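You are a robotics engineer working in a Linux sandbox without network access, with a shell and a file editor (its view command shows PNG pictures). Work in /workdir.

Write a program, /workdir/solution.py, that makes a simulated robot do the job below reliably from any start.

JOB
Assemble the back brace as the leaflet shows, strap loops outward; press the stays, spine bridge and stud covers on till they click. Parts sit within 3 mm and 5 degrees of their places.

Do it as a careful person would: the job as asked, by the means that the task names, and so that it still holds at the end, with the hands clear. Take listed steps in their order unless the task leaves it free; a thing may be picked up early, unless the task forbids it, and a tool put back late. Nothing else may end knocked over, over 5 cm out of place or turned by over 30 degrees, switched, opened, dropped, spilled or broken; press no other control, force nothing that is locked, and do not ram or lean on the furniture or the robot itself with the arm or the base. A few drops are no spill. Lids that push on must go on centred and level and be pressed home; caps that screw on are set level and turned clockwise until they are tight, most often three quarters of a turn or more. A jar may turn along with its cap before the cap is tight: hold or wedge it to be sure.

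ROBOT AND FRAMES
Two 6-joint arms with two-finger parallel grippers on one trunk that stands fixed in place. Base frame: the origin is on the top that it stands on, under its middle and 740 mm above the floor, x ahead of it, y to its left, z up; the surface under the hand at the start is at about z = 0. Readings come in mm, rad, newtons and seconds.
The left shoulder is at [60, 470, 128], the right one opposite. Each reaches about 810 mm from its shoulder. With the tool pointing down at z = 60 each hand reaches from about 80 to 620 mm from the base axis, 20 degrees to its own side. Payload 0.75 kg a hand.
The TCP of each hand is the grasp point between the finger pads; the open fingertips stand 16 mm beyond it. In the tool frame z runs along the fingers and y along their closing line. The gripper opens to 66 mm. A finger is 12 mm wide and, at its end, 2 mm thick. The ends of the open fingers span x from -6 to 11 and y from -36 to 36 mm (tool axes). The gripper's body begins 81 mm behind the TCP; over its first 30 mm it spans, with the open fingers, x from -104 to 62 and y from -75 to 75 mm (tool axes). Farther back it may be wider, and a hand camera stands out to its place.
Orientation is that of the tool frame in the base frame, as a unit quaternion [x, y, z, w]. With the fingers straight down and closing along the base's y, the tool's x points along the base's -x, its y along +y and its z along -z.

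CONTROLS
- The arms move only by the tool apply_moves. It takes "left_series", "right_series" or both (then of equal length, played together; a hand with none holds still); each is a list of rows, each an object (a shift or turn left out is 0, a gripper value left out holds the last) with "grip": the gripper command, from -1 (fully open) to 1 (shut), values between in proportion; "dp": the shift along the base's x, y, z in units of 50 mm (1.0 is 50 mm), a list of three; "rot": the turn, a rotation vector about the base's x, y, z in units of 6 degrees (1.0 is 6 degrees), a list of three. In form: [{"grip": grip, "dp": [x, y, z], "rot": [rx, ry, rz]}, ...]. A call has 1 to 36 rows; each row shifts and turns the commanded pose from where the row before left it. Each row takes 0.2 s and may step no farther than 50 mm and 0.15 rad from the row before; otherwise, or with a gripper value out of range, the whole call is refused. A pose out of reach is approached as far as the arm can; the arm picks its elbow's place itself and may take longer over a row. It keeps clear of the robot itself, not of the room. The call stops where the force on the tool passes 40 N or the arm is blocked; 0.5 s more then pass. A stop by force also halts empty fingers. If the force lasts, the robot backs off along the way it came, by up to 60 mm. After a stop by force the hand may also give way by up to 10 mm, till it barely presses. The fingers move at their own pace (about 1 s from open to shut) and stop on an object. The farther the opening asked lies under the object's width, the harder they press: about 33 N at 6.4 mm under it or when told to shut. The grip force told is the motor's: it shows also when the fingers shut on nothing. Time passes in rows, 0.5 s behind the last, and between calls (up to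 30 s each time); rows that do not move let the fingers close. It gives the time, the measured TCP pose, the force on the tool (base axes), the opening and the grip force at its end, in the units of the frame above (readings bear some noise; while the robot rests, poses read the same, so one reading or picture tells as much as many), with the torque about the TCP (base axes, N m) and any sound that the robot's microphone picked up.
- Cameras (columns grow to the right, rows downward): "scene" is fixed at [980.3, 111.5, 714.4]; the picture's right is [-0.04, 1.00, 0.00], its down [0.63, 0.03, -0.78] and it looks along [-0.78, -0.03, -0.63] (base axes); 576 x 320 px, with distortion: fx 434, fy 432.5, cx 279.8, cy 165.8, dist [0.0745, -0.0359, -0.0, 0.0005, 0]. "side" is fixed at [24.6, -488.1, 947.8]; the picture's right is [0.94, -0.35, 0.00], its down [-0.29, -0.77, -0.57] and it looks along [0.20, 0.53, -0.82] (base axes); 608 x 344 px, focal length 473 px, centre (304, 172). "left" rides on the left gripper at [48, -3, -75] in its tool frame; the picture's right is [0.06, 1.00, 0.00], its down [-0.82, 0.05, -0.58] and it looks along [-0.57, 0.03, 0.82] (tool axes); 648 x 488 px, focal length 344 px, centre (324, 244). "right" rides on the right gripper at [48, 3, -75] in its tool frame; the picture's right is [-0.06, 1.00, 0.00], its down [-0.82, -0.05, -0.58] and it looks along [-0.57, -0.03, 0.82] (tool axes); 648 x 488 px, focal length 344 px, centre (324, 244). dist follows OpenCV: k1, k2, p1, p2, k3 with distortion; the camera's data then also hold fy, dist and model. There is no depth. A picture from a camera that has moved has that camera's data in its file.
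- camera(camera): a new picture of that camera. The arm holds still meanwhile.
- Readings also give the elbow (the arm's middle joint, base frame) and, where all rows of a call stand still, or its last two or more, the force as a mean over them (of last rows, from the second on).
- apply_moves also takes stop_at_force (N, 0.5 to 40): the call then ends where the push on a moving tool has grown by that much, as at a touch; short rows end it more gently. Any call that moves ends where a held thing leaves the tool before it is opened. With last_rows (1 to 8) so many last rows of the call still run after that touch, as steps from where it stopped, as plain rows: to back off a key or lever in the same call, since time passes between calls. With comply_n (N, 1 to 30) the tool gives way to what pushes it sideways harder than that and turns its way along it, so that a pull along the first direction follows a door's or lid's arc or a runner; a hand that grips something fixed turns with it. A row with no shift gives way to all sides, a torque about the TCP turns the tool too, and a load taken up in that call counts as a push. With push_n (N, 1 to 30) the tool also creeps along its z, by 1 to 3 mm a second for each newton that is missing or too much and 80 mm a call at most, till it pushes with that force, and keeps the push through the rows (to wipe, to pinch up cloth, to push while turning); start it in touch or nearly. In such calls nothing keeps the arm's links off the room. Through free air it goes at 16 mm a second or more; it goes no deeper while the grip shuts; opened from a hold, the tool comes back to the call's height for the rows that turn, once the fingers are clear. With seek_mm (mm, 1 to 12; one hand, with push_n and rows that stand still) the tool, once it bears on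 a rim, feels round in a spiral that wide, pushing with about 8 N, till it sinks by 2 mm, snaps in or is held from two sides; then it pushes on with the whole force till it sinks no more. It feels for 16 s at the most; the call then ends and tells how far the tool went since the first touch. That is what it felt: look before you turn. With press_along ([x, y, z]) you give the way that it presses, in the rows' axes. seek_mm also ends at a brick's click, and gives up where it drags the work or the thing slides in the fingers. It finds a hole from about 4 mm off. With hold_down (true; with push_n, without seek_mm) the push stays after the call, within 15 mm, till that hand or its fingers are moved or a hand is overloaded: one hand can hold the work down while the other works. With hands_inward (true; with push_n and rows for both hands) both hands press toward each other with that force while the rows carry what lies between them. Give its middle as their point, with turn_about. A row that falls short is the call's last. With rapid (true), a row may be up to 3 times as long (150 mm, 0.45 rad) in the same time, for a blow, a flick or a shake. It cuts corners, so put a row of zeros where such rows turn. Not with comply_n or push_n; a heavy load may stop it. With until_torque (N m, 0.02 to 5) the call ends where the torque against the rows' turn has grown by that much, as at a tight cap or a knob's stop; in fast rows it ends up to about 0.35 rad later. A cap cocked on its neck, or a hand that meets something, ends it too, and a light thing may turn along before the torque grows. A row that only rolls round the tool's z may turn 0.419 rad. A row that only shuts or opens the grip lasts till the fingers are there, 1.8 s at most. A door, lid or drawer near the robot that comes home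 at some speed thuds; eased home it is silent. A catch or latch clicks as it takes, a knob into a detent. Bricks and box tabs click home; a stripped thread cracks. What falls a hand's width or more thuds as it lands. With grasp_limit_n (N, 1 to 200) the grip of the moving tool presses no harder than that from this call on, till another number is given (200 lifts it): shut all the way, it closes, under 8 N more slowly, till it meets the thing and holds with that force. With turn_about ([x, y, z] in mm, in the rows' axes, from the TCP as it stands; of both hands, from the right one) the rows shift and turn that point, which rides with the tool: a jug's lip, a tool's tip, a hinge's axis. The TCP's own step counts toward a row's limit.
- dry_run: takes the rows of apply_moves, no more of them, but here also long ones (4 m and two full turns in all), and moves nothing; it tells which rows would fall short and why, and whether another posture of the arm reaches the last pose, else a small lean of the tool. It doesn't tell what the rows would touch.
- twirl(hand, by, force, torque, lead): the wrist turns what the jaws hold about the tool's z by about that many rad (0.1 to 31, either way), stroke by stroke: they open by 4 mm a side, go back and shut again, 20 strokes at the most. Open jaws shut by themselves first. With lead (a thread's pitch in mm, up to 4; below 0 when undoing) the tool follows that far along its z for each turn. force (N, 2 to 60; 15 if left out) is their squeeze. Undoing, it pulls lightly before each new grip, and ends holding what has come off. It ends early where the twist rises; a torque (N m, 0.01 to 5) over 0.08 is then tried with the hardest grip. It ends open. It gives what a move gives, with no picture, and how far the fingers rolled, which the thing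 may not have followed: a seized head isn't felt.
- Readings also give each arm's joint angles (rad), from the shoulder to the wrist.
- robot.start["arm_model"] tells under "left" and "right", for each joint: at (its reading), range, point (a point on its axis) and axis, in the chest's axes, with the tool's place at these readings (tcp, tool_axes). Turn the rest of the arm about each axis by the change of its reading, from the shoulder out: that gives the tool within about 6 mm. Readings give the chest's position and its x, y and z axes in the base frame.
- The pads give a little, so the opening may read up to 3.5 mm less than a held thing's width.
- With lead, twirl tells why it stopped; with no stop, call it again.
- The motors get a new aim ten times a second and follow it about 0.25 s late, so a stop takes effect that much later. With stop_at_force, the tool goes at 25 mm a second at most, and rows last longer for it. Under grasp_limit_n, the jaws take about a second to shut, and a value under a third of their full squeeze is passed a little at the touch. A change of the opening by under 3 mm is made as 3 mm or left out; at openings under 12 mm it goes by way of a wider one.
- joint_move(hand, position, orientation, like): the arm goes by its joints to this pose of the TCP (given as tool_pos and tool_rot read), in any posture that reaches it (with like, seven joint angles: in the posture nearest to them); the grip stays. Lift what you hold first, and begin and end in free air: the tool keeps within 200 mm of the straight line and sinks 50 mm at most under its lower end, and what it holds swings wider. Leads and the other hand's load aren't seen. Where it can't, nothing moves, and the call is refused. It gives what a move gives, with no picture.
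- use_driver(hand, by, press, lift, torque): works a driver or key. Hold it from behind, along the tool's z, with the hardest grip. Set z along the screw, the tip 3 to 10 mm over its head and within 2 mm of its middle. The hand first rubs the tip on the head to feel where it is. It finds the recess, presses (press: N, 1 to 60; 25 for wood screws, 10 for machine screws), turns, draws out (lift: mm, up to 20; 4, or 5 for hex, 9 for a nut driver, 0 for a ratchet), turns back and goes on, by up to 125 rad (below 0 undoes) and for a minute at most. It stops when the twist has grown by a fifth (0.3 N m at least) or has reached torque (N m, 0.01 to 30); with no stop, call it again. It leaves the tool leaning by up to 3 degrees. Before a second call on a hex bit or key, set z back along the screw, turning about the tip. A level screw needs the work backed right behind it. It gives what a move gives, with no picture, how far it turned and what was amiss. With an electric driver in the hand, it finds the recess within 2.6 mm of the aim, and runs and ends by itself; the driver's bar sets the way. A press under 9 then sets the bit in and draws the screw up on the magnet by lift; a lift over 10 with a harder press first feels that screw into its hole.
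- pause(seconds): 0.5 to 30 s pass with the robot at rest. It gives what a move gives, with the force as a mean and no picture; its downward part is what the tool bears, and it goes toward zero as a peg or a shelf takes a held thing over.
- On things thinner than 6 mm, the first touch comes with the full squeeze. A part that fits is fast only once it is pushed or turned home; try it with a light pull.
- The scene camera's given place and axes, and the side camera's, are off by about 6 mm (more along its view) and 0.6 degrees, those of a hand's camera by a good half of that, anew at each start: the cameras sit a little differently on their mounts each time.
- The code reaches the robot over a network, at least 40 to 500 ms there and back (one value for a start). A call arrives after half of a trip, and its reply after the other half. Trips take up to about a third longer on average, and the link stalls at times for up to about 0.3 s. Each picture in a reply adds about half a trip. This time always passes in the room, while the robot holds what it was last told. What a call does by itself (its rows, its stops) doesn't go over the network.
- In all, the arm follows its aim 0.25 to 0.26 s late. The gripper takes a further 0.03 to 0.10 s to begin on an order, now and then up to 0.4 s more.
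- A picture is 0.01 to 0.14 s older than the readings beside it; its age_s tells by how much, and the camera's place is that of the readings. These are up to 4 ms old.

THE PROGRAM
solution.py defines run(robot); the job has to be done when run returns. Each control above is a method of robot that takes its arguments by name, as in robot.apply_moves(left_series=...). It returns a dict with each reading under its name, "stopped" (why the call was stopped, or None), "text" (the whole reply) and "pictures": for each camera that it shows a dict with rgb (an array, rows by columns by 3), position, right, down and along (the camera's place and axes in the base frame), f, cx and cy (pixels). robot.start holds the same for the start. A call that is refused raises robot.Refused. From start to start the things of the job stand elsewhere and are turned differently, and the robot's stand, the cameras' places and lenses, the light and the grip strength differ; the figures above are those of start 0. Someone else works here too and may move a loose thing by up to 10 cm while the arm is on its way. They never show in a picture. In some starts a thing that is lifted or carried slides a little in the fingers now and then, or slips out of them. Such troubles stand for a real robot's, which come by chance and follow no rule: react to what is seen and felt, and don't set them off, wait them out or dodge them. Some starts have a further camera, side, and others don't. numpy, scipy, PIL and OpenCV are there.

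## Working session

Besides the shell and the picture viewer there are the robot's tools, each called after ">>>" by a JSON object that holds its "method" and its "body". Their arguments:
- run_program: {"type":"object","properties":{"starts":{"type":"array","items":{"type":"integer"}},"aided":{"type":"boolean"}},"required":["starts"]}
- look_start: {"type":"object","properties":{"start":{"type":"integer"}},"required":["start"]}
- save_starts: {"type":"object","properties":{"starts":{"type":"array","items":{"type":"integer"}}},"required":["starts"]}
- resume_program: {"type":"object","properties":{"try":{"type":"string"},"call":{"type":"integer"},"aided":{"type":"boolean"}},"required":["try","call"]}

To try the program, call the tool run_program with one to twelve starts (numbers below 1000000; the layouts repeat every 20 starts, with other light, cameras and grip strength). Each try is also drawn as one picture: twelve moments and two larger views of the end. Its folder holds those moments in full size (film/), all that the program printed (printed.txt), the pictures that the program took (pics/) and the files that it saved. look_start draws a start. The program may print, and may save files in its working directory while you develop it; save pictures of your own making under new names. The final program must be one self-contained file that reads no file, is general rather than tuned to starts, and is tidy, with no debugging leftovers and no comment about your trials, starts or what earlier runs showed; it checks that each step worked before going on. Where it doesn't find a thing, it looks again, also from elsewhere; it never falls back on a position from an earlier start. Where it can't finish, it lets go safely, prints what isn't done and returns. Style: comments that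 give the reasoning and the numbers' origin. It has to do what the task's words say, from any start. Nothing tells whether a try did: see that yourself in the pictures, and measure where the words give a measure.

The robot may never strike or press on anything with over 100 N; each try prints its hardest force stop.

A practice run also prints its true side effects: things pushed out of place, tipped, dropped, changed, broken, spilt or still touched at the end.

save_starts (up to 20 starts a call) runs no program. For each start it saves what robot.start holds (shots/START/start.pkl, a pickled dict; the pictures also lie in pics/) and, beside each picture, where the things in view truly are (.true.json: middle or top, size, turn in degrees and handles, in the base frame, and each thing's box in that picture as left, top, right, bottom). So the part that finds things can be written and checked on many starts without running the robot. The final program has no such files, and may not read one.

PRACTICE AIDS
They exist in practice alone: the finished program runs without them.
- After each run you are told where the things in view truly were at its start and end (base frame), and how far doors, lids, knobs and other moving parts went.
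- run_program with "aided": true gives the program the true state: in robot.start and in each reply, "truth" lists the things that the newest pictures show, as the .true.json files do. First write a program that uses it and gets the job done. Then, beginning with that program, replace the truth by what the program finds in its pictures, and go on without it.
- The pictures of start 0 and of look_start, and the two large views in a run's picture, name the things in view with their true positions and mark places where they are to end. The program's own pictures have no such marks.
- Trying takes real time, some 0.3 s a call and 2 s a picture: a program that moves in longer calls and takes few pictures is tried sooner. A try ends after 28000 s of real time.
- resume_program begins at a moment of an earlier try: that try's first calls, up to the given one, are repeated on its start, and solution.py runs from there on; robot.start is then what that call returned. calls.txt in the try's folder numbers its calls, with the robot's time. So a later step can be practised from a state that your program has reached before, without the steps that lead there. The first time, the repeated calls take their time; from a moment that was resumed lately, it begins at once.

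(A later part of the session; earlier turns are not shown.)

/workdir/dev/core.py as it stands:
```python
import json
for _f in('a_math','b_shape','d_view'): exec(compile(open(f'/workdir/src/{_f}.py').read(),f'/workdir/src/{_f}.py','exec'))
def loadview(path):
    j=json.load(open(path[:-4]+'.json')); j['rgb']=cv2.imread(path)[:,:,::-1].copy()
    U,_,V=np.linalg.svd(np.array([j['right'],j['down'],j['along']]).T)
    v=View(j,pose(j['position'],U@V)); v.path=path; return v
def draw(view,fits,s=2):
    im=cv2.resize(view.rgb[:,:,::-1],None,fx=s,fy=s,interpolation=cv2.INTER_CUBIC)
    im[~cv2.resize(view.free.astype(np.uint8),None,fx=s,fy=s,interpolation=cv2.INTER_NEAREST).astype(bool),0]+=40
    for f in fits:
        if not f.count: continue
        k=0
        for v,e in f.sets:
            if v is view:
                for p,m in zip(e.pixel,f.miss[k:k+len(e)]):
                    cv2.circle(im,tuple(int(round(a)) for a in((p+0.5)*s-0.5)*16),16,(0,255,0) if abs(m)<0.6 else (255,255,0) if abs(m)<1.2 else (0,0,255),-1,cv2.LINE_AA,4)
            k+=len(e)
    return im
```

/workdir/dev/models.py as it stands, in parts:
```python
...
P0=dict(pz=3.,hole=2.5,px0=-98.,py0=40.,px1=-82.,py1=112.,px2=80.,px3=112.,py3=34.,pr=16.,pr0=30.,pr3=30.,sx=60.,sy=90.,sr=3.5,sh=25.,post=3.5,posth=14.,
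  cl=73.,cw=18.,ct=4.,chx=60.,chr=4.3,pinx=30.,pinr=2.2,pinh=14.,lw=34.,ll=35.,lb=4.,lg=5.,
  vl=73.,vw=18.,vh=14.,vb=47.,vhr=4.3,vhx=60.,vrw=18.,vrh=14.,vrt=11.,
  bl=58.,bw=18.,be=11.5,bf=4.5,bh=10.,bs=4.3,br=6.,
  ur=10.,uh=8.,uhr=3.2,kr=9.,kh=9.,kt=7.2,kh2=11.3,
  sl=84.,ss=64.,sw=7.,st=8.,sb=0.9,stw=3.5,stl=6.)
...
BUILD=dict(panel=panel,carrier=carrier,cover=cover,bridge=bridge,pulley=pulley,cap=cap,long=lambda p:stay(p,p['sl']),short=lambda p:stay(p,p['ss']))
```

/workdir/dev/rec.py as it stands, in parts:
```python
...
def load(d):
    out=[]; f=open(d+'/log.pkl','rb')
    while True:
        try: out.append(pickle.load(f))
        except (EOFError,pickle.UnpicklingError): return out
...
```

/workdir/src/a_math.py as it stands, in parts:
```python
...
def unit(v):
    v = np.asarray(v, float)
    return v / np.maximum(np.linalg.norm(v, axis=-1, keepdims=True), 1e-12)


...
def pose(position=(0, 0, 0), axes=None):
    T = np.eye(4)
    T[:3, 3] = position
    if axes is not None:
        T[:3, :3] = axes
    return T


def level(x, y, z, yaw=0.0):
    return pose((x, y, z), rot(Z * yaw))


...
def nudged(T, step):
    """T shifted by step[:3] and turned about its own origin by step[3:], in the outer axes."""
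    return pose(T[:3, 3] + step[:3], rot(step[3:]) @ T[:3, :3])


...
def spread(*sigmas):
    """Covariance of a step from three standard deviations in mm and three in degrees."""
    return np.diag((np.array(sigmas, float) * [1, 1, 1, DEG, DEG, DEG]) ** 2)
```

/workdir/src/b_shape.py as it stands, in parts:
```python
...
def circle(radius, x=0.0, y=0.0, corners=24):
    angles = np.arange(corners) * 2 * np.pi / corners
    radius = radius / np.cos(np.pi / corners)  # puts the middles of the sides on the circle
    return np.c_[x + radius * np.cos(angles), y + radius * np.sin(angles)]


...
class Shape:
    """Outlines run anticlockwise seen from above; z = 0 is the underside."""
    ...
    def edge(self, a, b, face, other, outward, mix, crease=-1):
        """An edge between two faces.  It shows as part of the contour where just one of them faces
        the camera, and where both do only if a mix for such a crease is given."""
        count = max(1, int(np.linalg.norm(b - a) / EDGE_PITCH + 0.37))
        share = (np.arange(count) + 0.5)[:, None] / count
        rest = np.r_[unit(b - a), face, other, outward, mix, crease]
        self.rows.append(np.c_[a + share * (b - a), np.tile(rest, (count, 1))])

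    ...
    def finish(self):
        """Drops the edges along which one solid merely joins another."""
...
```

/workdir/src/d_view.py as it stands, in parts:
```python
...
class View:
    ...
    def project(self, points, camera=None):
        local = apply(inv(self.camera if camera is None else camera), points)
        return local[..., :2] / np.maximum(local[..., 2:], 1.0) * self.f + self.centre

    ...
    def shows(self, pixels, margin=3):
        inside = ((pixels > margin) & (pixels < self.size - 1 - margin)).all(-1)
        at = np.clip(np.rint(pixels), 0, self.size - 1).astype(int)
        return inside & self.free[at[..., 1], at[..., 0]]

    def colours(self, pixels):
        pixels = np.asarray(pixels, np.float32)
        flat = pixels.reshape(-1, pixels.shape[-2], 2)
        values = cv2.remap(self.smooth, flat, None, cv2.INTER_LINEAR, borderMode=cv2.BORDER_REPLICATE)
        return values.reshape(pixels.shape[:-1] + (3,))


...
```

View /tmp/a.png

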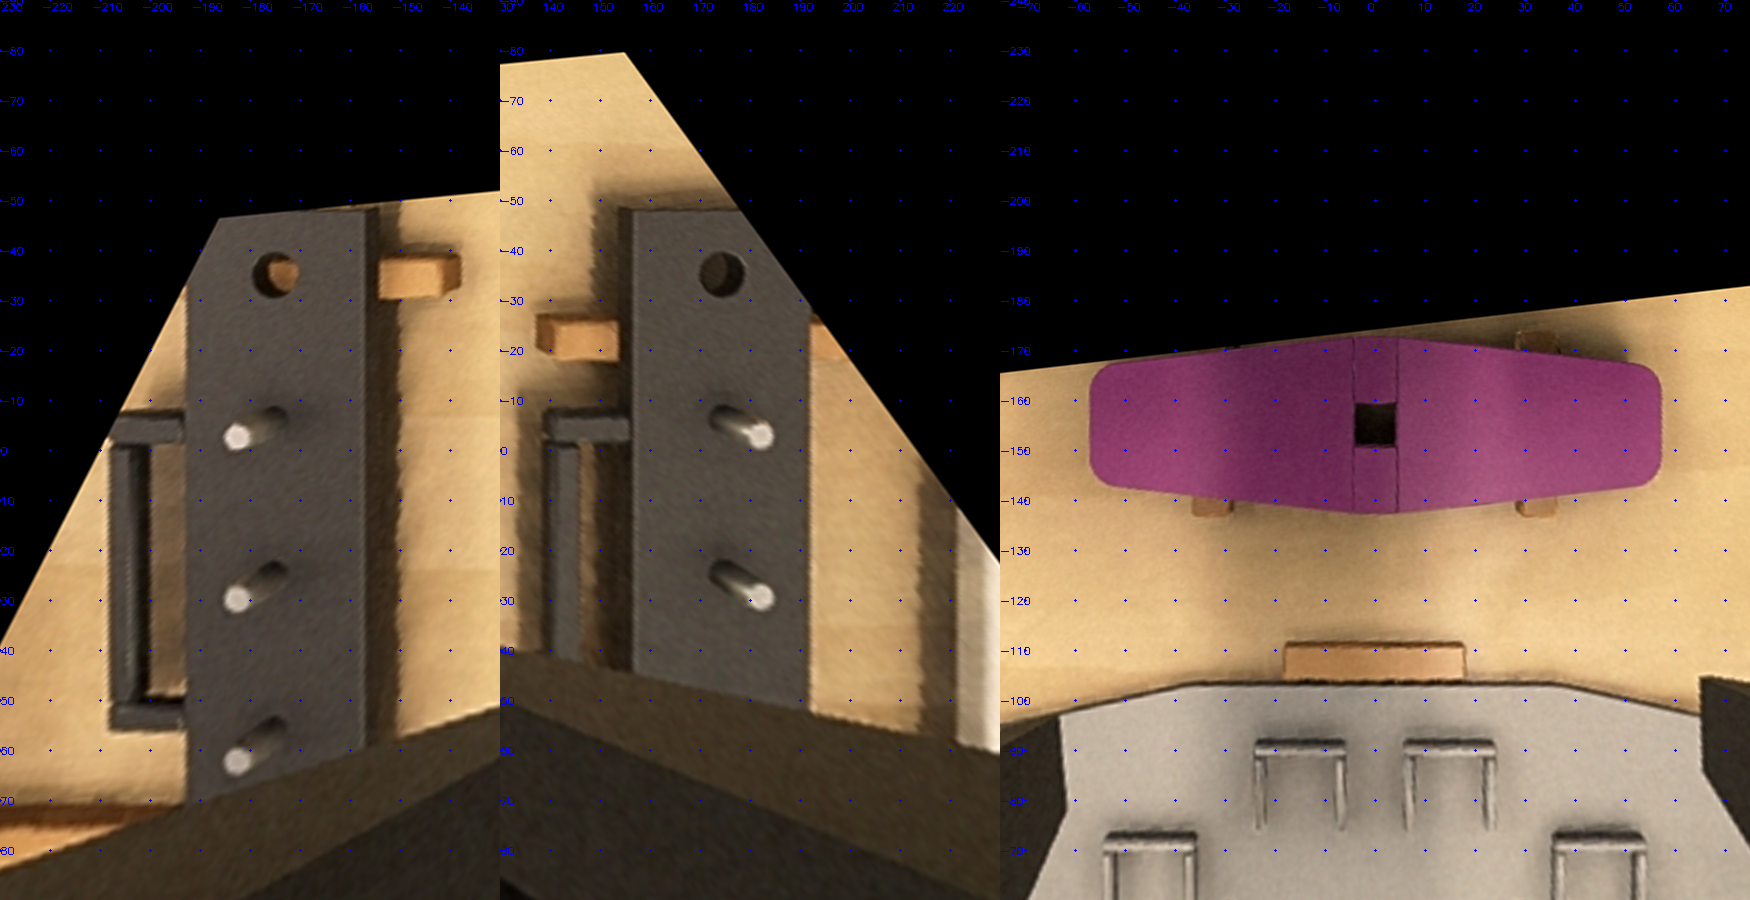

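```bash
cd /workdir; cat > /tmp/q.py <<'E'
import cv2,numpy as np,glob
fs=sorted(glob.glob('runs/004_start0/pics/*_left.png'))[1:7]
ims=[]
for f in [fs[0],fs[2],fs[4],fs[5]]:
    im=cv2.imread(f); im=(255*(im/255.)**0.5).astype(np.uint8); im=cv2.resize(im,None,fx=1.5,fy=1.5,interpolation=cv2.INTER_CUBIC)
    for x in range(0,648,50):
        for y in range(0,488,50): cv2.circle(im,(int(x*1.5),int(y*1.5)),1,(0,0,255),-1)
        cv2.putText(im,str(x),(int(x*1.5),10),0,0.35,(255,0,0))
    for y in range(0,488,50): cv2.putText(im,str(y),(0,int(y*1.5)),0,0.35,(255,0,0))
    ims.append(im)
cv2.imwrite('/tmp/a.png',np.vstack([np.hstack(ims[:2]),np.hstack(ims[2:])]))
E
python3 /tmp/q.py
```

```text
(no output)
```

View /tmp/a.png

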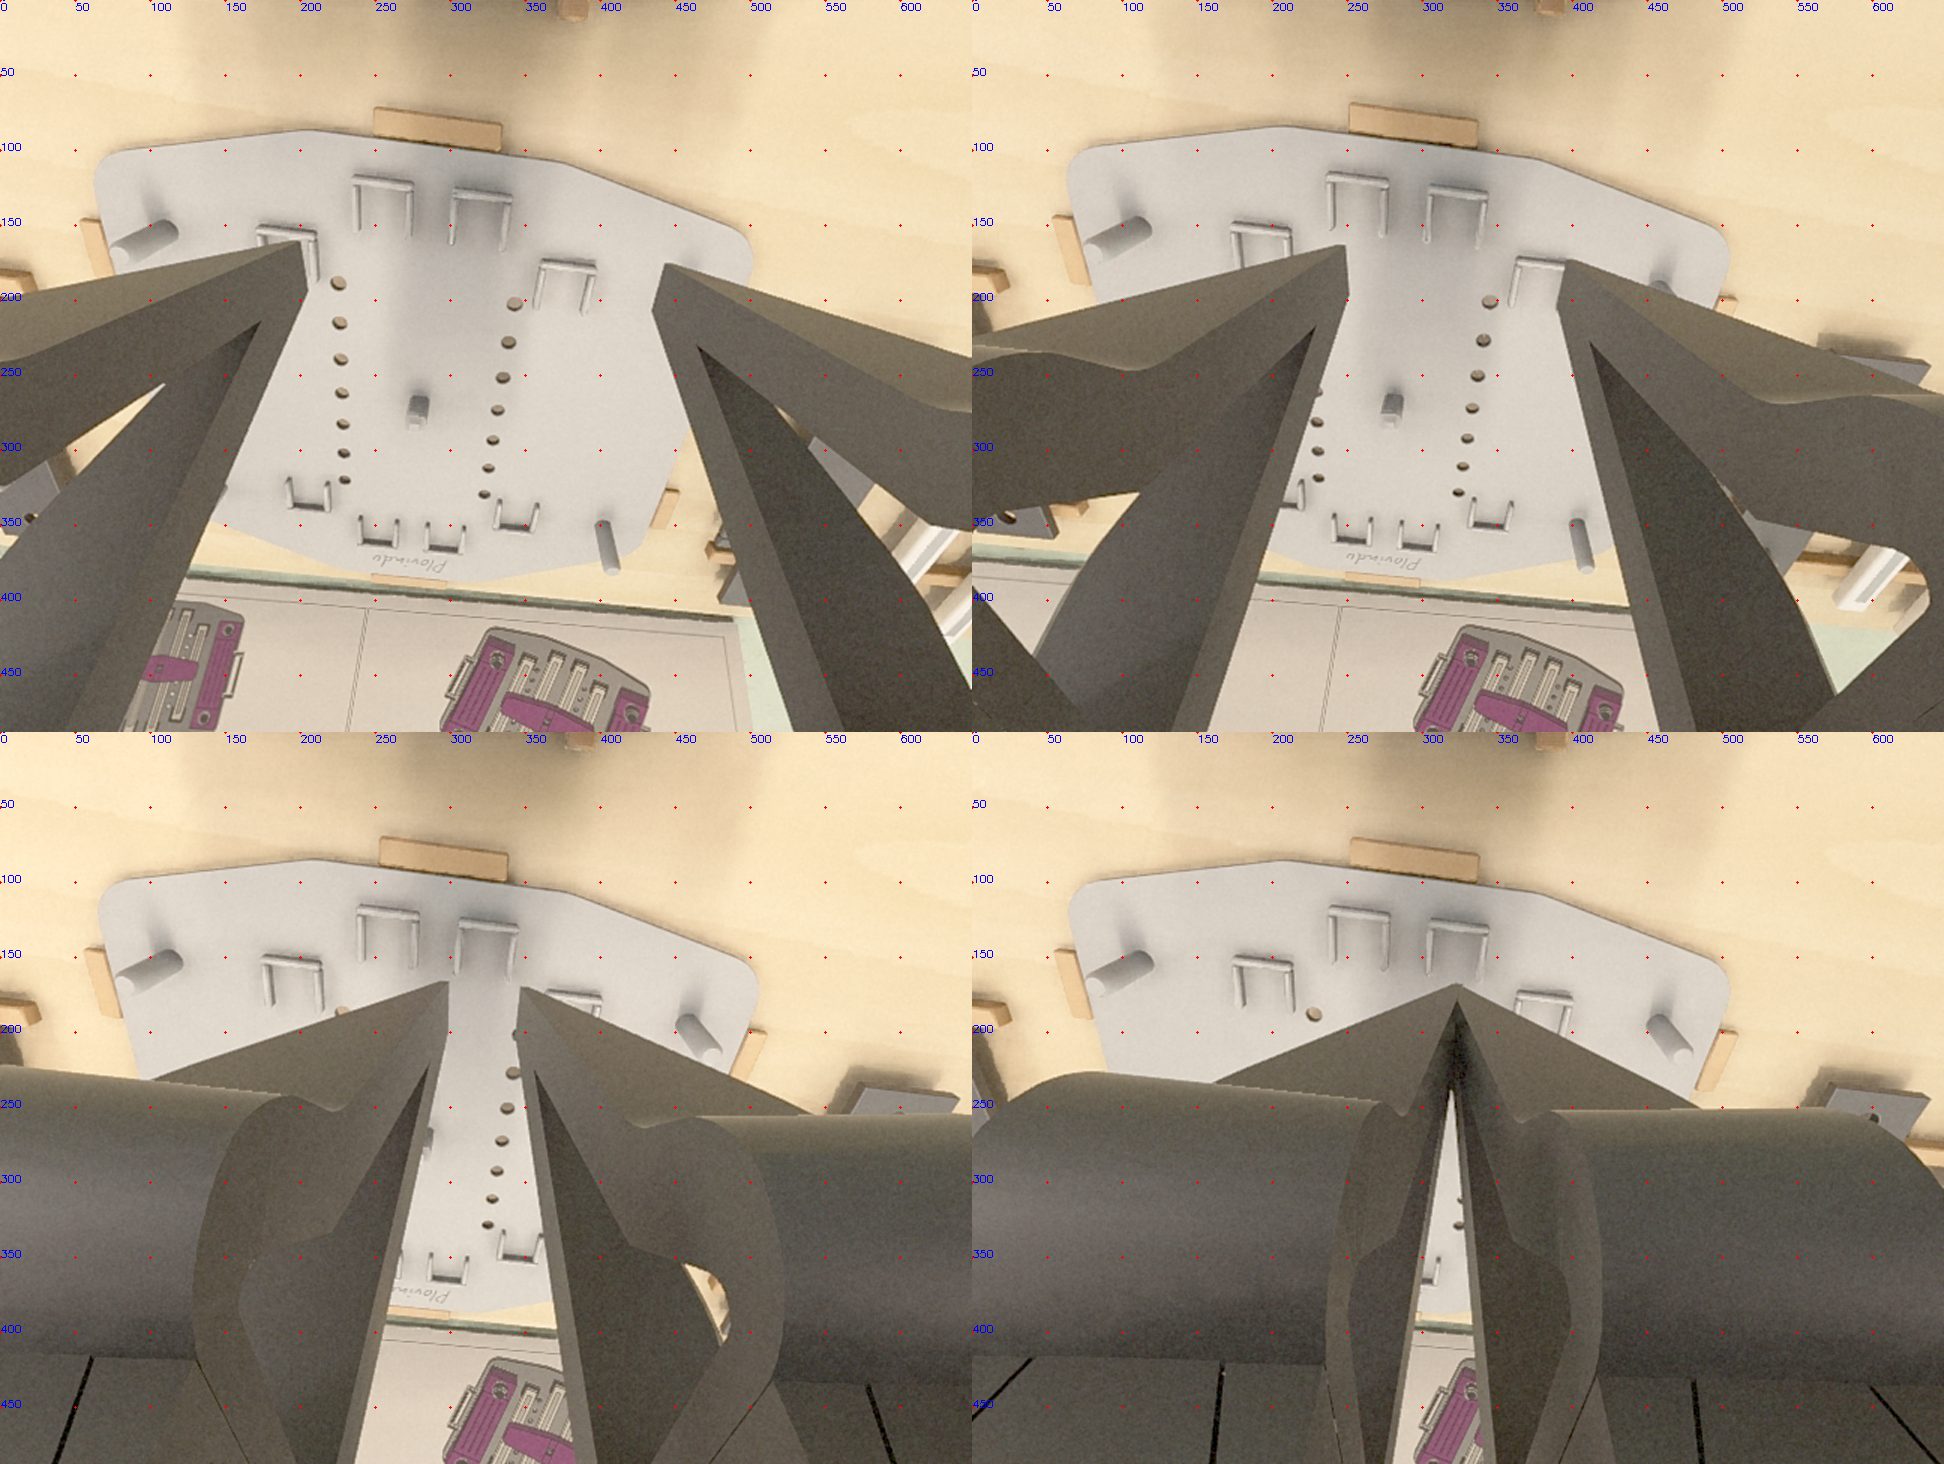

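```bash
cd /workdir; cat > dev/fitfinger.py <<'E'
import sys,glob,pickle; sys.path.insert(0,'dev')
from core import *; from rec import load
from scipy.optimize import least_squares
from scipy.sparse import lil_matrix
np.set_printoptions(precision=2,suppress=True,linewidth=200)
def mount(h):
    s=1 if h=='left' else -1
    R=rot(Z*-s*3.45*DEG)@rot(Y*-35*DEG)@np.array([[0,-1,0],[1,0,0],[0,0,1.]])
    return pose((47.9,-3*s,-74.5),R)
print(mount('left'))
data=[];cams=[]
for i in range(20):
    for h in('left','right'):
        cams.append(h); data.append((loadview(f'shots/{i}/pics/000_{h}.png'),len(cams)-1,66.))
for run,h,c in[('runs/004_start0','left',0),('runs/004_start6','right',13)]:
    L=load(run); w=[];last=66
    for n,kw,r in L[1:]:
        last=r.get(h+'_grip_width',last)
        if n=='camera': w.append(last)
    for f,ww in list(zip(sorted(glob.glob(run+f'/pics/*_{h}.png'))[1:],w))[:5]: data.append((loadview(f),c,ww))
def verts(x):  # y = distance outside the half opening
    return np.array([[x[0],x[1],-40],[x[2],x[3],x[4]],[x[5],x[6],x[7]],[x[8],x[9],x[10]],[x[11],x[12],-30]])
x=np.r_[17,28, 11,1.8,15, 11,0,15, 1,0.3,15, -12,2.5, np.zeros(6*len(cams))]
def lines(x,v,c,w):
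    cam=mount(cams[c])@pose(x[13+6*c:16+6*c],rot(x[16+6*c:19+6*c]*DEG))
    V=verts(x); return [v.project((V+[0,w/2,0])*[1,s,1],cam) for s in(-1,1)]
def sample(x,v,c,w,reach,shift=None):
    out=[]
    for s,P in zip((-1,1),lines(x,v,c,w)):
        for k in range(4):
            a,b=P[k],P[k+1]; L=np.linalg.norm(b-a); t=unit(b-a); n=np.array([t[1],-t[0]])*-s
            ts=np.arange(3,L-2.5,4) if k!=1 else np.array([L/2])
            px=a+ts[:,None]*t; px=px[v.shows(px,5)]
            if k==0: px=px[px[:,1]<225]
            if not len(px): continue
            st=np.arange(-reach-1,reach+2.); val=np.sqrt(v.colours(px[:,None]+st[:,None]*n).mean(-1)) if reach>4 else v.colours(px[:,None]+st[:,None]*n).mean(-1)
            sl=val[:,2:]-val[:,:-2]; j=np.clip(sl.argmax(1),1,len(st)-4); r=np.arange(len(px))
            d=st[1:-1][j]+np.clip(0.5*(sl[r,j-1]-sl[r,j+1])/np.minimum(sl[r,j-1]-2*sl[r,j]+sl[r,j+1],-1e-6),-1,1)
            ok=sl[r,j]>(1 if reach>4 else 20)
            out+= [(s>0,k,*p) for p in (px+d[:,None]*n)[ok]]
    return np.array(out)
def res(x,S):
    o=[]
    for (v,c,w),s in zip(data,S):
        P=np.array(lines(x,v,c,w)); i=s[:,0].astype(int);k=s[:,1].astype(int); a=P[i,k];t=unit(P[i,k+1]-a); d=s[:,2:]-a
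        o.append(d[:,0]*t[:,1]-d[:,1]*t[:,0])
    return np.concatenate(o+[(x[13:].reshape(-1,6)/[2,2,2,.25,.25,.25]).ravel()*0.5,[(x[4]-x[7])*3]])
for reach,fs in((22,3),(12,2),(6,1),(3,0.5),(3,0.3)):
    S=[sample(x,*d,reach) for d in data]
    sp=lil_matrix((len(res(x,S)),len(x)),dtype=int);k=0
    for (v,c,w),s in zip(data,S): sp[k:k+len(s),:13]=1; sp[k:k+len(s),13+6*c:19+6*c]=1;k+=len(s)
    for j in range(6*len(cams)): sp[k+j,13+j]=1
    sp[-1,:13]=1
    for it in range(8):
        from scipy.optimize._numdiff import approx_derivative
        r=res(x,S); J=approx_derivative(res,x,method='2-point',abs_step=1e-4,sparsity=sp,args=(S,)).toarray(); w=1/(1+(r/fs)**2); w[k:]=1
        x=x-np.linalg.solve((J.T*w)@J+1e-6*np.eye(len(x)),(J.T*w)@r)
    print(reach,np.median(abs(res(x,S)[:k])),verts(x).ravel())
C=x[13:].reshape(-1,6); print(C.mean(0),C.std(0),abs(C).max(0)); print(C[0],C[13]); print(C[::2].mean(0),C[1::2].mean(0))
E
python3 dev/fitfinger.py
```

```text
[[  0.06  -0.82  -0.57  47.9 ]
 [  1.     0.05   0.03  -3.  ]
 [  0.    -0.57   0.82 -74.5 ]
 [  0.     0.     0.     1.  ]]
22 0.12279685351083458 [ 19.63  25.59 -40.     8.67   2.58  14.25   9.02  -0.06  14.63  -1.17   0.09  15.49 -17.56   4.49 -30.  ]
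12 0.08431322476301695 [ 19.55  25.92 -40.     8.61   1.75  15.05   8.8    0.08  15.05  -1.13   0.02  15.11 -17.64   4.57 -30.  ]
6 0.07401990912438805 [ 19.54  25.98 -40.     8.6    1.69  15.16   8.68   0.1   15.13  -1.12   0.    15.03 -17.66   4.58 -30.  ]
3 0.0668563613689912 [ 19.55  26.16 -40.     8.58   1.74  15.43   8.69   0.07  15.42  -1.16  -0.05  15.21 -17.84   4.59 -30.  ]
3 0.06125741156205411 [ 19.53  26.21 -40.     8.51   1.8   15.62   8.63   0.08  15.61  -1.23  -0.05  15.38 -17.96   4.61 -30.  ]
[-0.05  0.01  0.   -0.01 -0.01 -0.01] [1.66 2.1  4.   0.17 0.34 0.27] [ 3.88  4.14 10.46  0.42  0.79  1.1 ]
[ 0.69  1.58  2.89  0.17  0.09 -0.16] [ 0.96 -1.44 -1.07  0.08 -0.54 -0.16]
[ 0.06 -0.2  -0.2  -0.01  0.18  0.07] [-0.17  0.22  0.2  -0.02 -0.2  -0.09]
```

```bash
cd /workdir; cat > src/e_fingers.py <<'E'

# ----------------------------------------------------------------------------------------------
# The fingers in the hand camera's picture.
# ----------------------------------------------------------------------------------------------

# A finger's contour as its camera sees it: tool x, distance outside half the opening, tool z.  It
# runs down the back of the finger, across the tip and up the pad (measured by the parallax between
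# several openings; the tip is 16 mm beyond the TCP, as the robot's data say).
FINGER = np.array([[19.5, 26.2, -39.6], [8.55, 1.8, 16], [8.6, 0.05, 16], [-1.2, 0, 15.8], [-18, 4.6, -29.6]])
# The round root of the finger, which fills the sides of the picture when the jaws are nearly shut.
FINGER_ROOT = np.array([[33, 7, -46.5], [33, 60, -46.5], [10, 60, -62], [10, 7, -62]])
TIP = np.array([3.7, 0, 16])  # middle between the two fingertips, in the tool frame


def finger_points(points, opening, side):
    return (points + Y * opening / 2) * [1, side, 1]


def finger_shape(opening):
    shape = Shape()
    for side in (-1, 1):
        line = finger_points(FINGER, opening, side)
        for a, b, outward in zip(line, line[1:], (X, X, -side * Y, -side * Y)):
            shape.edge(a, b, -Z, Z, outward, DARK)
    return shape.finish()


def free_of_fingers(view, mount, opening):
    """The pixels that the fingers leave free; mount is the camera's pose in the tool frame."""
    covered = np.zeros(view.free.shape, np.uint8)
    for side in (-1, 1):
        line = view.project(finger_points(FINGER, opening, side), mount)
        back, pad = (line[i] + 1500 * unit(line[i] - line[j]) for i, j in ((0, 1), (4, 3)))
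        root = view.project(finger_points(FINGER_ROOT, opening, side), mount)
        for outline in (np.vstack([back, line, pad, [pad + [side * 2000, 0]]]), root):
            cv2.fillPoly(covered, [np.rint(outline).astype(np.int32)], 1)
    return cv2.dilate(covered, np.ones((7, 7), np.uint8)) == 0

E
sed -i "s/for _f in('a_math','b_shape','d_view')/for _f in('a_math','b_shape','d_view','e_fingers')/" dev/core.py
cat >> dev/core.py <<'E'
def nominal_mount(h):
    s=1 if h=='left' else -1
    return pose((47.9,-3*s,-74.5),rot(Z*-s*3.45*DEG)@rot(Y*-35*DEG)@np.array([[0,-1,0],[1,0,0],[0,0,1.]]))
def fit_mount(views,h,opening=66.):
    M=nominal_mount(h); vs=[]
    import copy
    for v in views: u=copy.copy(v); u.camera=np.eye(4); vs.append(u)
    # tool pose in the camera frame
    T=inv(M); A=np.eye(6); t=T[:3,3]; A[:3,3:]=-np.array([[0,-t[2],t[1]],[t[2],0,-t[0]],[-t[1],t[0],0]])
    f=Fit(vs,[(finger_shape(opening),np.eye(4))],T,A@spread(2.2,2.2,4.5,.35,.35,.35)@A.T)
    return inv(f.pose),f
E
cat > /tmp/q.py <<'E'
import sys,glob,time; sys.path.insert(0,'dev')
from core import *
np.set_printoptions(precision=2,suppress=True,linewidth=200)
for i in range(0,20,2):
  for h in('left','right'):
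    v=loadview(f'shots/{i}/pics/000_{h}.png'); t=time.time(); M,f=fit_mount([v],h); d=gap(inv(nominal_mount(h))@M,np.eye(4))
    print(i,h,d[:3],d[3:]/DEG,f.count,round(f.support,2),np.median(abs(f.miss)).round(2),round(time.time()-t,2))
fs=sorted(glob.glob('runs/004_start0/pics/*_left.png'))[1:7]
M,f=fit_mount([loadview(fs[0])],'left'); ims=[]
for p,w in zip(fs,(66,53,40,26,13,0)):
    v=loadview(p); v.free=free_of_fingers(v,M,w); ims.append(draw(v,[],1))
cv2.imwrite('/tmp/a.png',np.vstack([np.hstack(ims[:3]),np.hstack(ims[3:])]))
E
python3 /tmp/q.py
```

```text
0 left [0.56 1.48 3.15] [ 0.26  0.15 -0.16] 137 0.99 0.07 0.07
0 right [-1.15  2.41  0.06] [ 0.31 -0.56  0.02] 141 0.97 0.07 0.05
2 left [ 0.38 -1.77 -8.2 ] [-0.02  0.49  0.04] 150 0.99 0.07 0.05
2 right [-3.06 -2.98 -0.68] [ 0.03 -0.41 -0.12] 141 0.96 0.06 0.05
4 left [ 1.15 -2.1   1.01] [-0.12  0.27 -0.09] 140 0.96 0.07 0.05
4 right [2.14 0.6  2.56] [-0.01  0.14 -0.32] 138 0.98 0.06 0.05
6 left [-1.8   3.29 -0.18] [-0.13  0.24  0.18] 141 0.99 0.07 0.05
6 right [ 0.94 -1.59 -0.82] [ 0.11 -0.52 -0.18] 141 0.99 0.06 0.05
8 left [-3.79  0.19 -8.77] [ 0.27  0.02 -0.04] 150 0.99 0.07 0.05
8 right [ 0.04 -1.85 -8.6 ] [-0.15 -0.17 -0.09] 149 0.99 0.07 0.05
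10 left [-2.43  1.99  2.63] [ 0.19  0.22 -0.04] 138 1.0 0.07 0.05
10 right [ 1.35  3.15 -1.9 ] [-0.09 -0.08 -0.1 ] 143 0.97 0.05 0.05
12 left [-0.52 -2.05  0.94] [-0.04  0.25 -0.17] 140 0.98 0.07 0.05
12 right [-0.27 -1.66  4.37] [ 0.28 -0.38  0.09] 136 0.93 0.06 0.05
14 left [ 1.84  1.74 -4.58] [ 0.01  0.33 -0.04] 145 0.98 0.06 0.05
14 right [1.25 1.59 1.04] [ 0.08 -0.53 -0.01] 140 0.96 0.08 0.05
16 left [0.55 2.24 2.62] [0.15 0.25 0.29] 138 0.99 0.06 0.05
16 right [ 0.44 -1.65  6.26] [ 0.07 -0.31 -0.13] 134 0.98 0.06 0.05
18 left [-0.31 -1.85  2.1 ] [ 0.17  0.31 -0.15] 139 1.0 0.07 0.05
18 right [-2.19  1.08 -2.72] [-0.13 -0.22  0.24] 144 0.97 0.05 0.05
```

View /tmp/a.png

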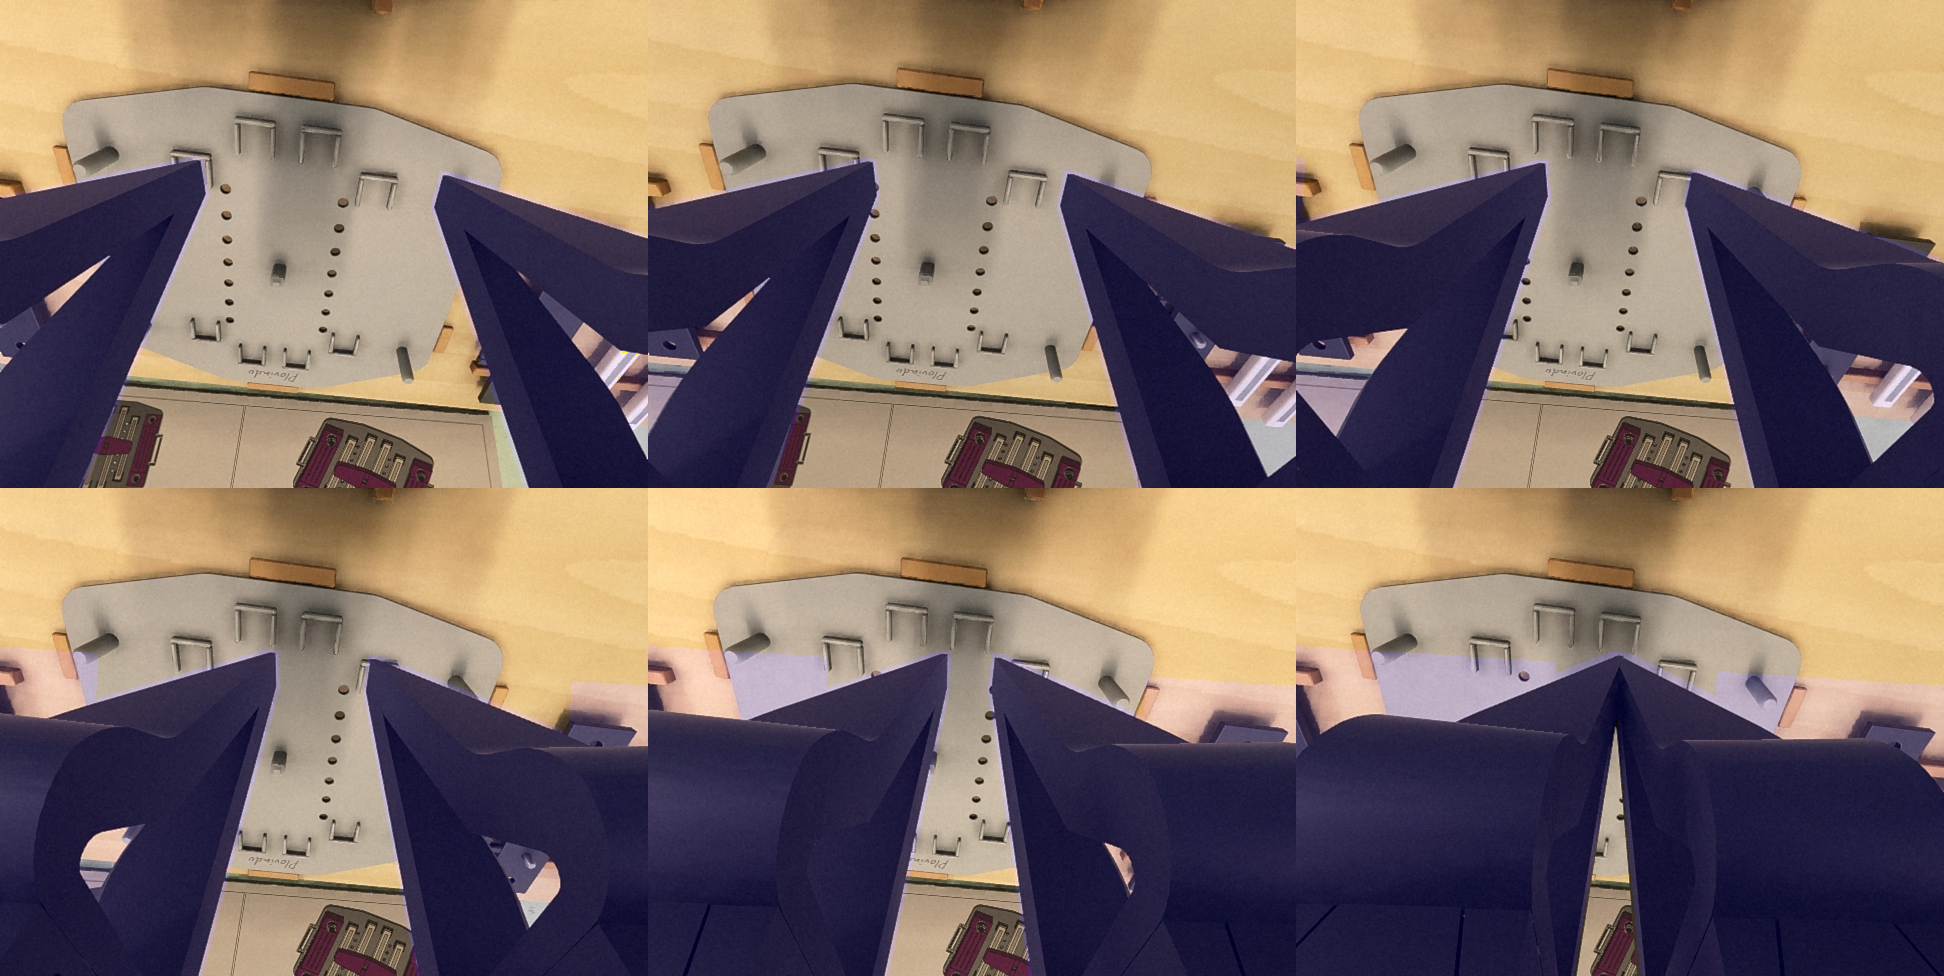

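```bash
cd /workdir; sed -i 's/FINGER_ROOT = .*/FINGER_ROOT = np.array([[29, 8, -49.3], [29, 60, -49.3], [10, 60, -62], [10, 8, -62]])/' src/e_fingers.py
sed -i "s/pinx=30./pinx=31./; s/ll=35.,lb=4.,lg=5./ll=32.,lb=6.,lg=6./; s/bl=58.,bw=18.,be=11.5/bl=57.,bw=17.6,be=11.5/" dev/models.py
cat > dev/ba.py <<'E'
import sys,glob,time,pickle; sys.path.insert(0,'dev')
from models import *; from rec import load
np.set_printoptions(precision=2,suppress=True,linewidth=200)
NAME={'pulley carrier':'carrier','lace pulley':'pulley','pulley cover':'cover','short stay':'short','long stay':'long','stud cover':'cap'}
def scene(start):
    th=json.load(open(f'shots/{start}/pics/000_scene.true.json'))['things']; py=max(t['centre'][1] for t in th if t['name']=='pulley carrier')-175
    B=[('panel',level(380,py,9)),('bridge',level(225,py,17,np.pi/2))]
    for t in th:
        if t['tilt']: continue
        k=NAME[t['name']]; B.append((k,level(*t['centre'][:2],t['foot_top_z'][0],(t['yaw']-90)*DEG)))
    return B
def cams(p,runs):
    S={k:f(p) for k,f in BUILD.items()}; out=[]
    for run,start,corr in runs:
        B=scene(start); L=load(run) if run[5:8]!='003' else None
        for h in corr:
            M,_=fit_mount([loadview(f'shots/{start}/pics/000_{h}.png')],h)
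            fs=sorted(glob.glob(run+f'/pics/*_{h}.png'))[1:]
            W=[66]*len(fs)
            if L:
                W=[];last=66
                for n,kw,r in L[1:]:
                    last=r.get(h+'_grip_width',last)
                    if n=='camera': W.append(last)
            for f,w in zip(fs,W):
                v=loadview(f); v.free=free_of_fingers(v,M,w); v.read=v.camera@inv(nominal_mount(h)); v.hand=h; v.mount=M; v.start=start
                if v.read[2,2]>-0.92 and run[5:8]=='003': continue
                tool=nudged(v.read,np.r_[0,0,0,np.array(corr[h])*DEG]); v.camera=tool@M
                piv=pose(tool[:3,3])
                F=Fit([v],[(S[k],inv(piv)@T) for k,T in B],piv,spread(5,5,5,1,1,1))
                v.camera=piv@inv(F.pose)@v.camera; v.fit=F
                print(f[5:],F.count,round(F.support,2),gap(v.camera@inv(M),v.read)/[1,1,1,DEG,DEG,DEG])
                if F.support>0.5: out.append(v)
    return out
RUNS=[('runs/004_start0',0,{'left':[-2.3,3.5,2.9]}),('runs/004_start6',6,{'right':[1,0,3.6]}),('runs/003_start0',0,{'left':[-2.3,3.5,2.9]})]
if __name__=='__main__':
    V=cams(P0,RUNS)
    cv2.imwrite('/tmp/a.png',np.vstack([np.hstack([draw(v,[v.fit],1.5) for v in V[k:k+8:7]]) for k in(6,20)]))
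    for v in V: v.fit=None
    pickle.dump(V,open('/tmp/views.pkl','wb'))
E
time python3 dev/ba.py
```

```text
004_start0/pics/005_left.png 484 0.97 [-1.39 -5.58  1.16 -1.89  3.56  2.76]
004_start0/pics/007_left.png 430 0.96 [-1.39 -6.    1.22 -1.71  3.56  2.84]
004_start0/pics/009_left.png 402 0.95 [-1.3  -6.03  1.1  -1.77  3.56  2.84]
004_start0/pics/011_left.png 357 0.95 [-1.48 -6.01  1.41 -1.79  3.59  2.84]
004_start0/pics/014_left.png 338 0.97 [-1.24 -5.68  1.39 -1.86  3.6   2.81]
004_start0/pics/016_left.png 285 0.95 [-1.3  -5.86  1.35 -1.81  3.6   2.83]
004_start0/pics/020_left.png 828 0.8 [-1.38 -4.32 -0.68 -2.11  3.54  1.79]
004_start0/pics/022_left.png 569 0.71 [-0.32 -4.1  -1.74 -2.36  3.61  2.44]
004_start0/pics/024_left.png 460 0.71 [-1.81 -6.36  1.06 -2.71  2.74  2.69]
004_start0/pics/027_left.png 487 0.7 [-1.41 -6.45  0.72 -2.31  2.96  3.32]
004_start0/pics/029_left.png 333 0.91 [-0.5  -0.88 -3.49 -1.61  3.06  3.71]
004_start0/pics/031_left.png 302 0.75 [ 0.24 -1.31 -3.31 -2.26  3.17  2.7 ]
004_start0/pics/034_left.png 470 0.8 [ 0.21 -5.78  0.72 -2.94  3.16  3.19]
004_start0/pics/037_left.png 844 0.76 [ 0.46 -7.24  3.1  -2.8   3.1   2.97]
004_start0/pics/039_left.png 898 0.68 [ 2.18 -7.18  3.75 -2.69  3.99  2.38]
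004_start0/pics/041_left.png 663 0.68 [ 2.62 -6.11  4.85 -3.3   2.79  2.93]
004_start0/pics/044_left.png 782 0.72 [-1.47 -6.61  1.99 -2.4   3.05  3.17]
004_start0/pics/046_left.png 790 0.61 [-0.92 -6.61  1.54 -2.26  3.56  2.08]
004_start0/pics/049_left.png 773 0.68 [-0.38 -5.7   1.11 -2.43  3.66  2.35]
004_start0/pics/051_left.png 719 0.64 [-0.86 -4.95 -1.38 -2.29  3.66  3.09]
004_start0/pics/053_left.png 633 0.6 [-0.29 -2.66 -2.09 -2.2   3.96  3.6 ]
004_start0/pics/055_left.png 889 0.66 [-0.54 -3.85 -2.17 -2.    4.    2.79]
004_start0/pics/058_left.png 892 0.67 [-1.12 -6.85  2.59 -2.16  3.38  2.45]
004_start0/pics/061_left.png 428 0.72 [-1.55 -6.28  0.7  -2.43  2.91  2.55]
004_start0/pics/063_left.png 845 0.64 [-1.38 -5.42  1.96 -2.95  2.82  2.6 ]
004_start0/pics/066_left.png 975 0.68 [ 1.2  -6.1   2.25 -2.38  3.66  3.09]
004_start0/pics/068_left.png 1137 0.59 [-3.46 -2.76  8.61 -3.72  2.25  2.13]
004_start0/pics/070_left.png 908 0.68 [-1.95 -6.4   1.35 -1.93  3.44  2.52]
004_start0/pics/073_left.png 564 0.96 [-2.1  -4.78  0.4  -1.57  3.51  2.51]
004_start0/pics/075_left.png 670 0.9 [-0.93 -4.92  1.16 -1.4   3.65  3.06]
004_start0/pics/078_left.png 765 0.67 [-1.12 -7.26  3.72 -0.94  3.39  3.22]
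004_start0/pics/080_left.png 350 0.66 [-4.08 -4.01  3.7  -2.    2.67  3.13]
004_start0/pics/083_left.png 837 0.66 [-3.2  -7.03  2.   -0.79  3.11  3.04]
004_start0/pics/085_left.png 808 0.78 [-2.39 -4.68  0.95 -1.1   3.8   1.86]
004_start0/pics/089_left.png 552 0.72 [-1.35 -5.03 -0.95 -2.44  3.24  3.12]
004_start0/pics/097_left.png 507 0.72 [-1.67 -4.74 -0.7  -2.67  3.21  2.82]
004_start0/pics/105_left.png 507 0.76 [-1.16 -5.29 -0.67 -2.41  3.15  3.18]
004_start0/pics/113_left.png 551 0.71 [-1.54 -5.25 -0.6  -2.64  3.05  2.9 ]
004_start0/pics/121_left.png 565 0.71 [-1.27 -5.05 -0.71 -2.52  3.23  3.19]
004_start0/pics/129_left.png 464 0.71 [-1.65 -4.86 -0.89 -2.45  2.91  2.88]
004_start0/pics/137_left.png 560 0.73 [-1.22 -5.4  -0.81 -2.43  3.28  3.17]
004_start0/pics/145_left.png 568 0.71 [-1.52 -5.27 -1.07 -2.31  3.25  3.19]
004_start0/pics/153_left.png 527 0.75 [-1.54 -5.16 -0.65 -2.49  3.11  3.02]
004_start0/pics/161_left.png 477 0.7 [-1.81 -4.89 -1.01 -2.5   2.89  2.91]
004_start6/pics/005_right.png 559 0.85 [-0.4  -7.5   0.21  0.96  0.18  3.71]
004_start6/pics/007_right.png 523 0.83 [-0.42 -7.38  0.24  0.93  0.14  3.7 ]
004_start6/pics/009_right.png 510 0.81 [-0.57 -7.38  0.45  0.93  0.21  3.66]
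004_start6/pics/011_right.png 543 0.78 [-0.62 -7.36  0.45  0.93  0.21  3.67]
004_start6/pics/013_right.png 556 0.79 [-0.66 -7.5   0.49  0.97  0.2   3.69]
004_start6/pics/016_right.png 503 0.76 [-0.54 -7.5   0.47  0.96  0.23  3.7 ]
004_start6/pics/019_right.png 1002 0.75 [-0.8  -8.32  0.21  0.43  0.07  3.91]
004_start6/pics/021_right.png 526 0.74 [ 0.19 -8.1   0.16  0.02  0.12  3.82]
004_start6/pics/024_right.png 497 0.75 [ 0.05 -7.37  0.12  0.73  0.06  3.63]
004_start6/pics/026_right.png 407 0.74 [-0.56 -7.4   0.37  0.89  0.06  3.66]
004_start6/pics/028_right.png 354 0.87 [-1.18 -7.96 -0.41 -0.45  0.23  3.74]
004_start6/pics/030_right.png 314 0.74 [-0.5  -7.69 -0.01 -0.54  0.36  3.78]
004_start6/pics/033_right.png 453 0.85 [-0.52 -8.03  0.05  0.6  -0.59  3.67]
004_start6/pics/035_right.png 1042 0.64 [-0.58 -8.29 -0.44  1.19 -0.64  3.44]
004_start6/pics/037_right.png 1108 0.64 [ 1.49 -9.01  0.27  1.34 -0.25  3.62]
004_start6/pics/039_right.png 820 0.71 [ 0.78 -8.13 -1.57  1.35 -1.37  3.37]
004_start6/pics/042_right.png 741 0.73 [-1.   -7.6   0.16  1.24  0.03  3.64]
004_start6/pics/044_right.png 723 0.7 [ 0.68 -7.62 -0.2   0.96  0.76  3.63]
004_start6/pics/046_right.png 857 0.6 [ 0.5  -7.26  0.06  0.68  0.65  3.69]
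004_start6/pics/049_right.png 706 0.56 [-0.4  -8.02 -0.13  0.14  0.29  3.73]
004_start6/pics/051_right.png 643 0.48 [ 4.28 -3.51  9.5  -1.05 -0.5   4.17]
004_start6/pics/053_right.png 941 0.64 [ 0.53 -7.7   0.2  -0.18  0.88  3.71]
004_start6/pics/056_right.png 1093 0.55 [-1.43 -8.53 -0.24  1.6  -0.06  3.71]
004_start6/pics/058_right.png 553 0.71 [-0.05 -7.43  0.01  0.8  -0.01  3.7 ]
004_start6/pics/061_right.png 675 0.57 [-1.18 -7.72 -0.46  0.9  -0.42  4.02]
004_start6/pics/063_right.png 907 0.58 [ 0.82 -7.05  0.43  0.52 -0.19  3.52]
004_start6/pics/065_right.png 957 0.5 [-0.11 -8.66  1.42  1.93 -0.04  3.57]
004_start6/pics/068_right.png 806 0.61 [-1.   -7.01 -0.11  0.67 -0.03  3.75]
004_start6/pics/070_right.png 651 0.87 [-0.79 -7.9  -0.23  1.03  0.09  3.74]
004_start6/pics/072_right.png 622 0.77 [-1.15 -7.99  0.73  1.02  0.22  3.72]
004_start6/pics/075_right.png 880 0.59 [-0.49 -7.02  1.71  0.61 -0.01  3.4 ]
004_start6/pics/077_right.png 500 0.56 [-1.79 -9.79  2.87  1.76 -0.29  3.53]
004_start6/pics/080_right.png 815 0.63 [-0.84 -9.06  0.2   1.96  0.57  3.83]
004_start6/pics/082_right.png 785 0.71 [-1.07 -8.22 -0.36  1.08  0.14  3.85]
004_start6/pics/086_right.png 561 0.73 [-0.62 -7.54  0.17  0.04 -0.05  3.73]
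004_start6/pics/094_right.png 575 0.75 [-0.33 -7.47  0.03  0.1   0.13  3.76]
004_start6/pics/101_right.png 570 0.69 [-0.33 -7.75  0.15  0.19  0.18  3.7 ]
004_start6/pics/109_right.png 602 0.68 [-1.06 -7.38  0.03  0.21  0.13  3.88]
004_start6/pics/117_right.png 565 0.68 [-0.4  -7.5   0.31  0.17  0.17  3.65]
004_start6/pics/125_right.png 547 0.75 [-0.48 -7.84  0.13  0.2   0.07  3.76]
004_start6/pics/133_right.png 565 0.77 [-0.19 -7.68  0.01  0.19  0.02  3.72]
004_start6/pics/141_right.png 548 0.75 [-0.88 -7.65  0.28  0.29  0.    3.63]
004_start6/pics/149_right.png 574 0.72 [-0.33 -7.39  0.02  0.17  0.19  3.71]
004_start6/pics/156_right.png 528 0.74 [-0.4  -7.69  0.44  0.1   0.05  3.72]
003_start0/pics/015_left.png 591 0.73 [-0.79 -5.08  1.36 -2.49  3.31  1.64]
003_start0/pics/017_left.png 296 0.81 [ 0.41 -4.96  1.28 -2.57  3.67  1.86]
003_start0/pics/020_left.png 332 0.77 [-0.06 -5.33  1.38 -2.26  3.53  2.65]
003_start0/pics/022_left.png 476 0.98 [-1.31 -5.03  1.33 -1.71  3.51  3.06]
003_start0/pics/024_left.png 597 0.56 [ 0.22 -9.16  2.65 -1.86  3.8   3.12]
003_start0/pics/027_left.png 623 0.76 [-0.68 -0.87  1.22 -3.84  1.61  3.47]
003_start0/pics/029_left.png 640 0.86 [-1.97 -1.47  0.96 -3.13  1.78  4.07]
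real	0m29.774s
user	0m49.335s
sys	0m3.810s
```

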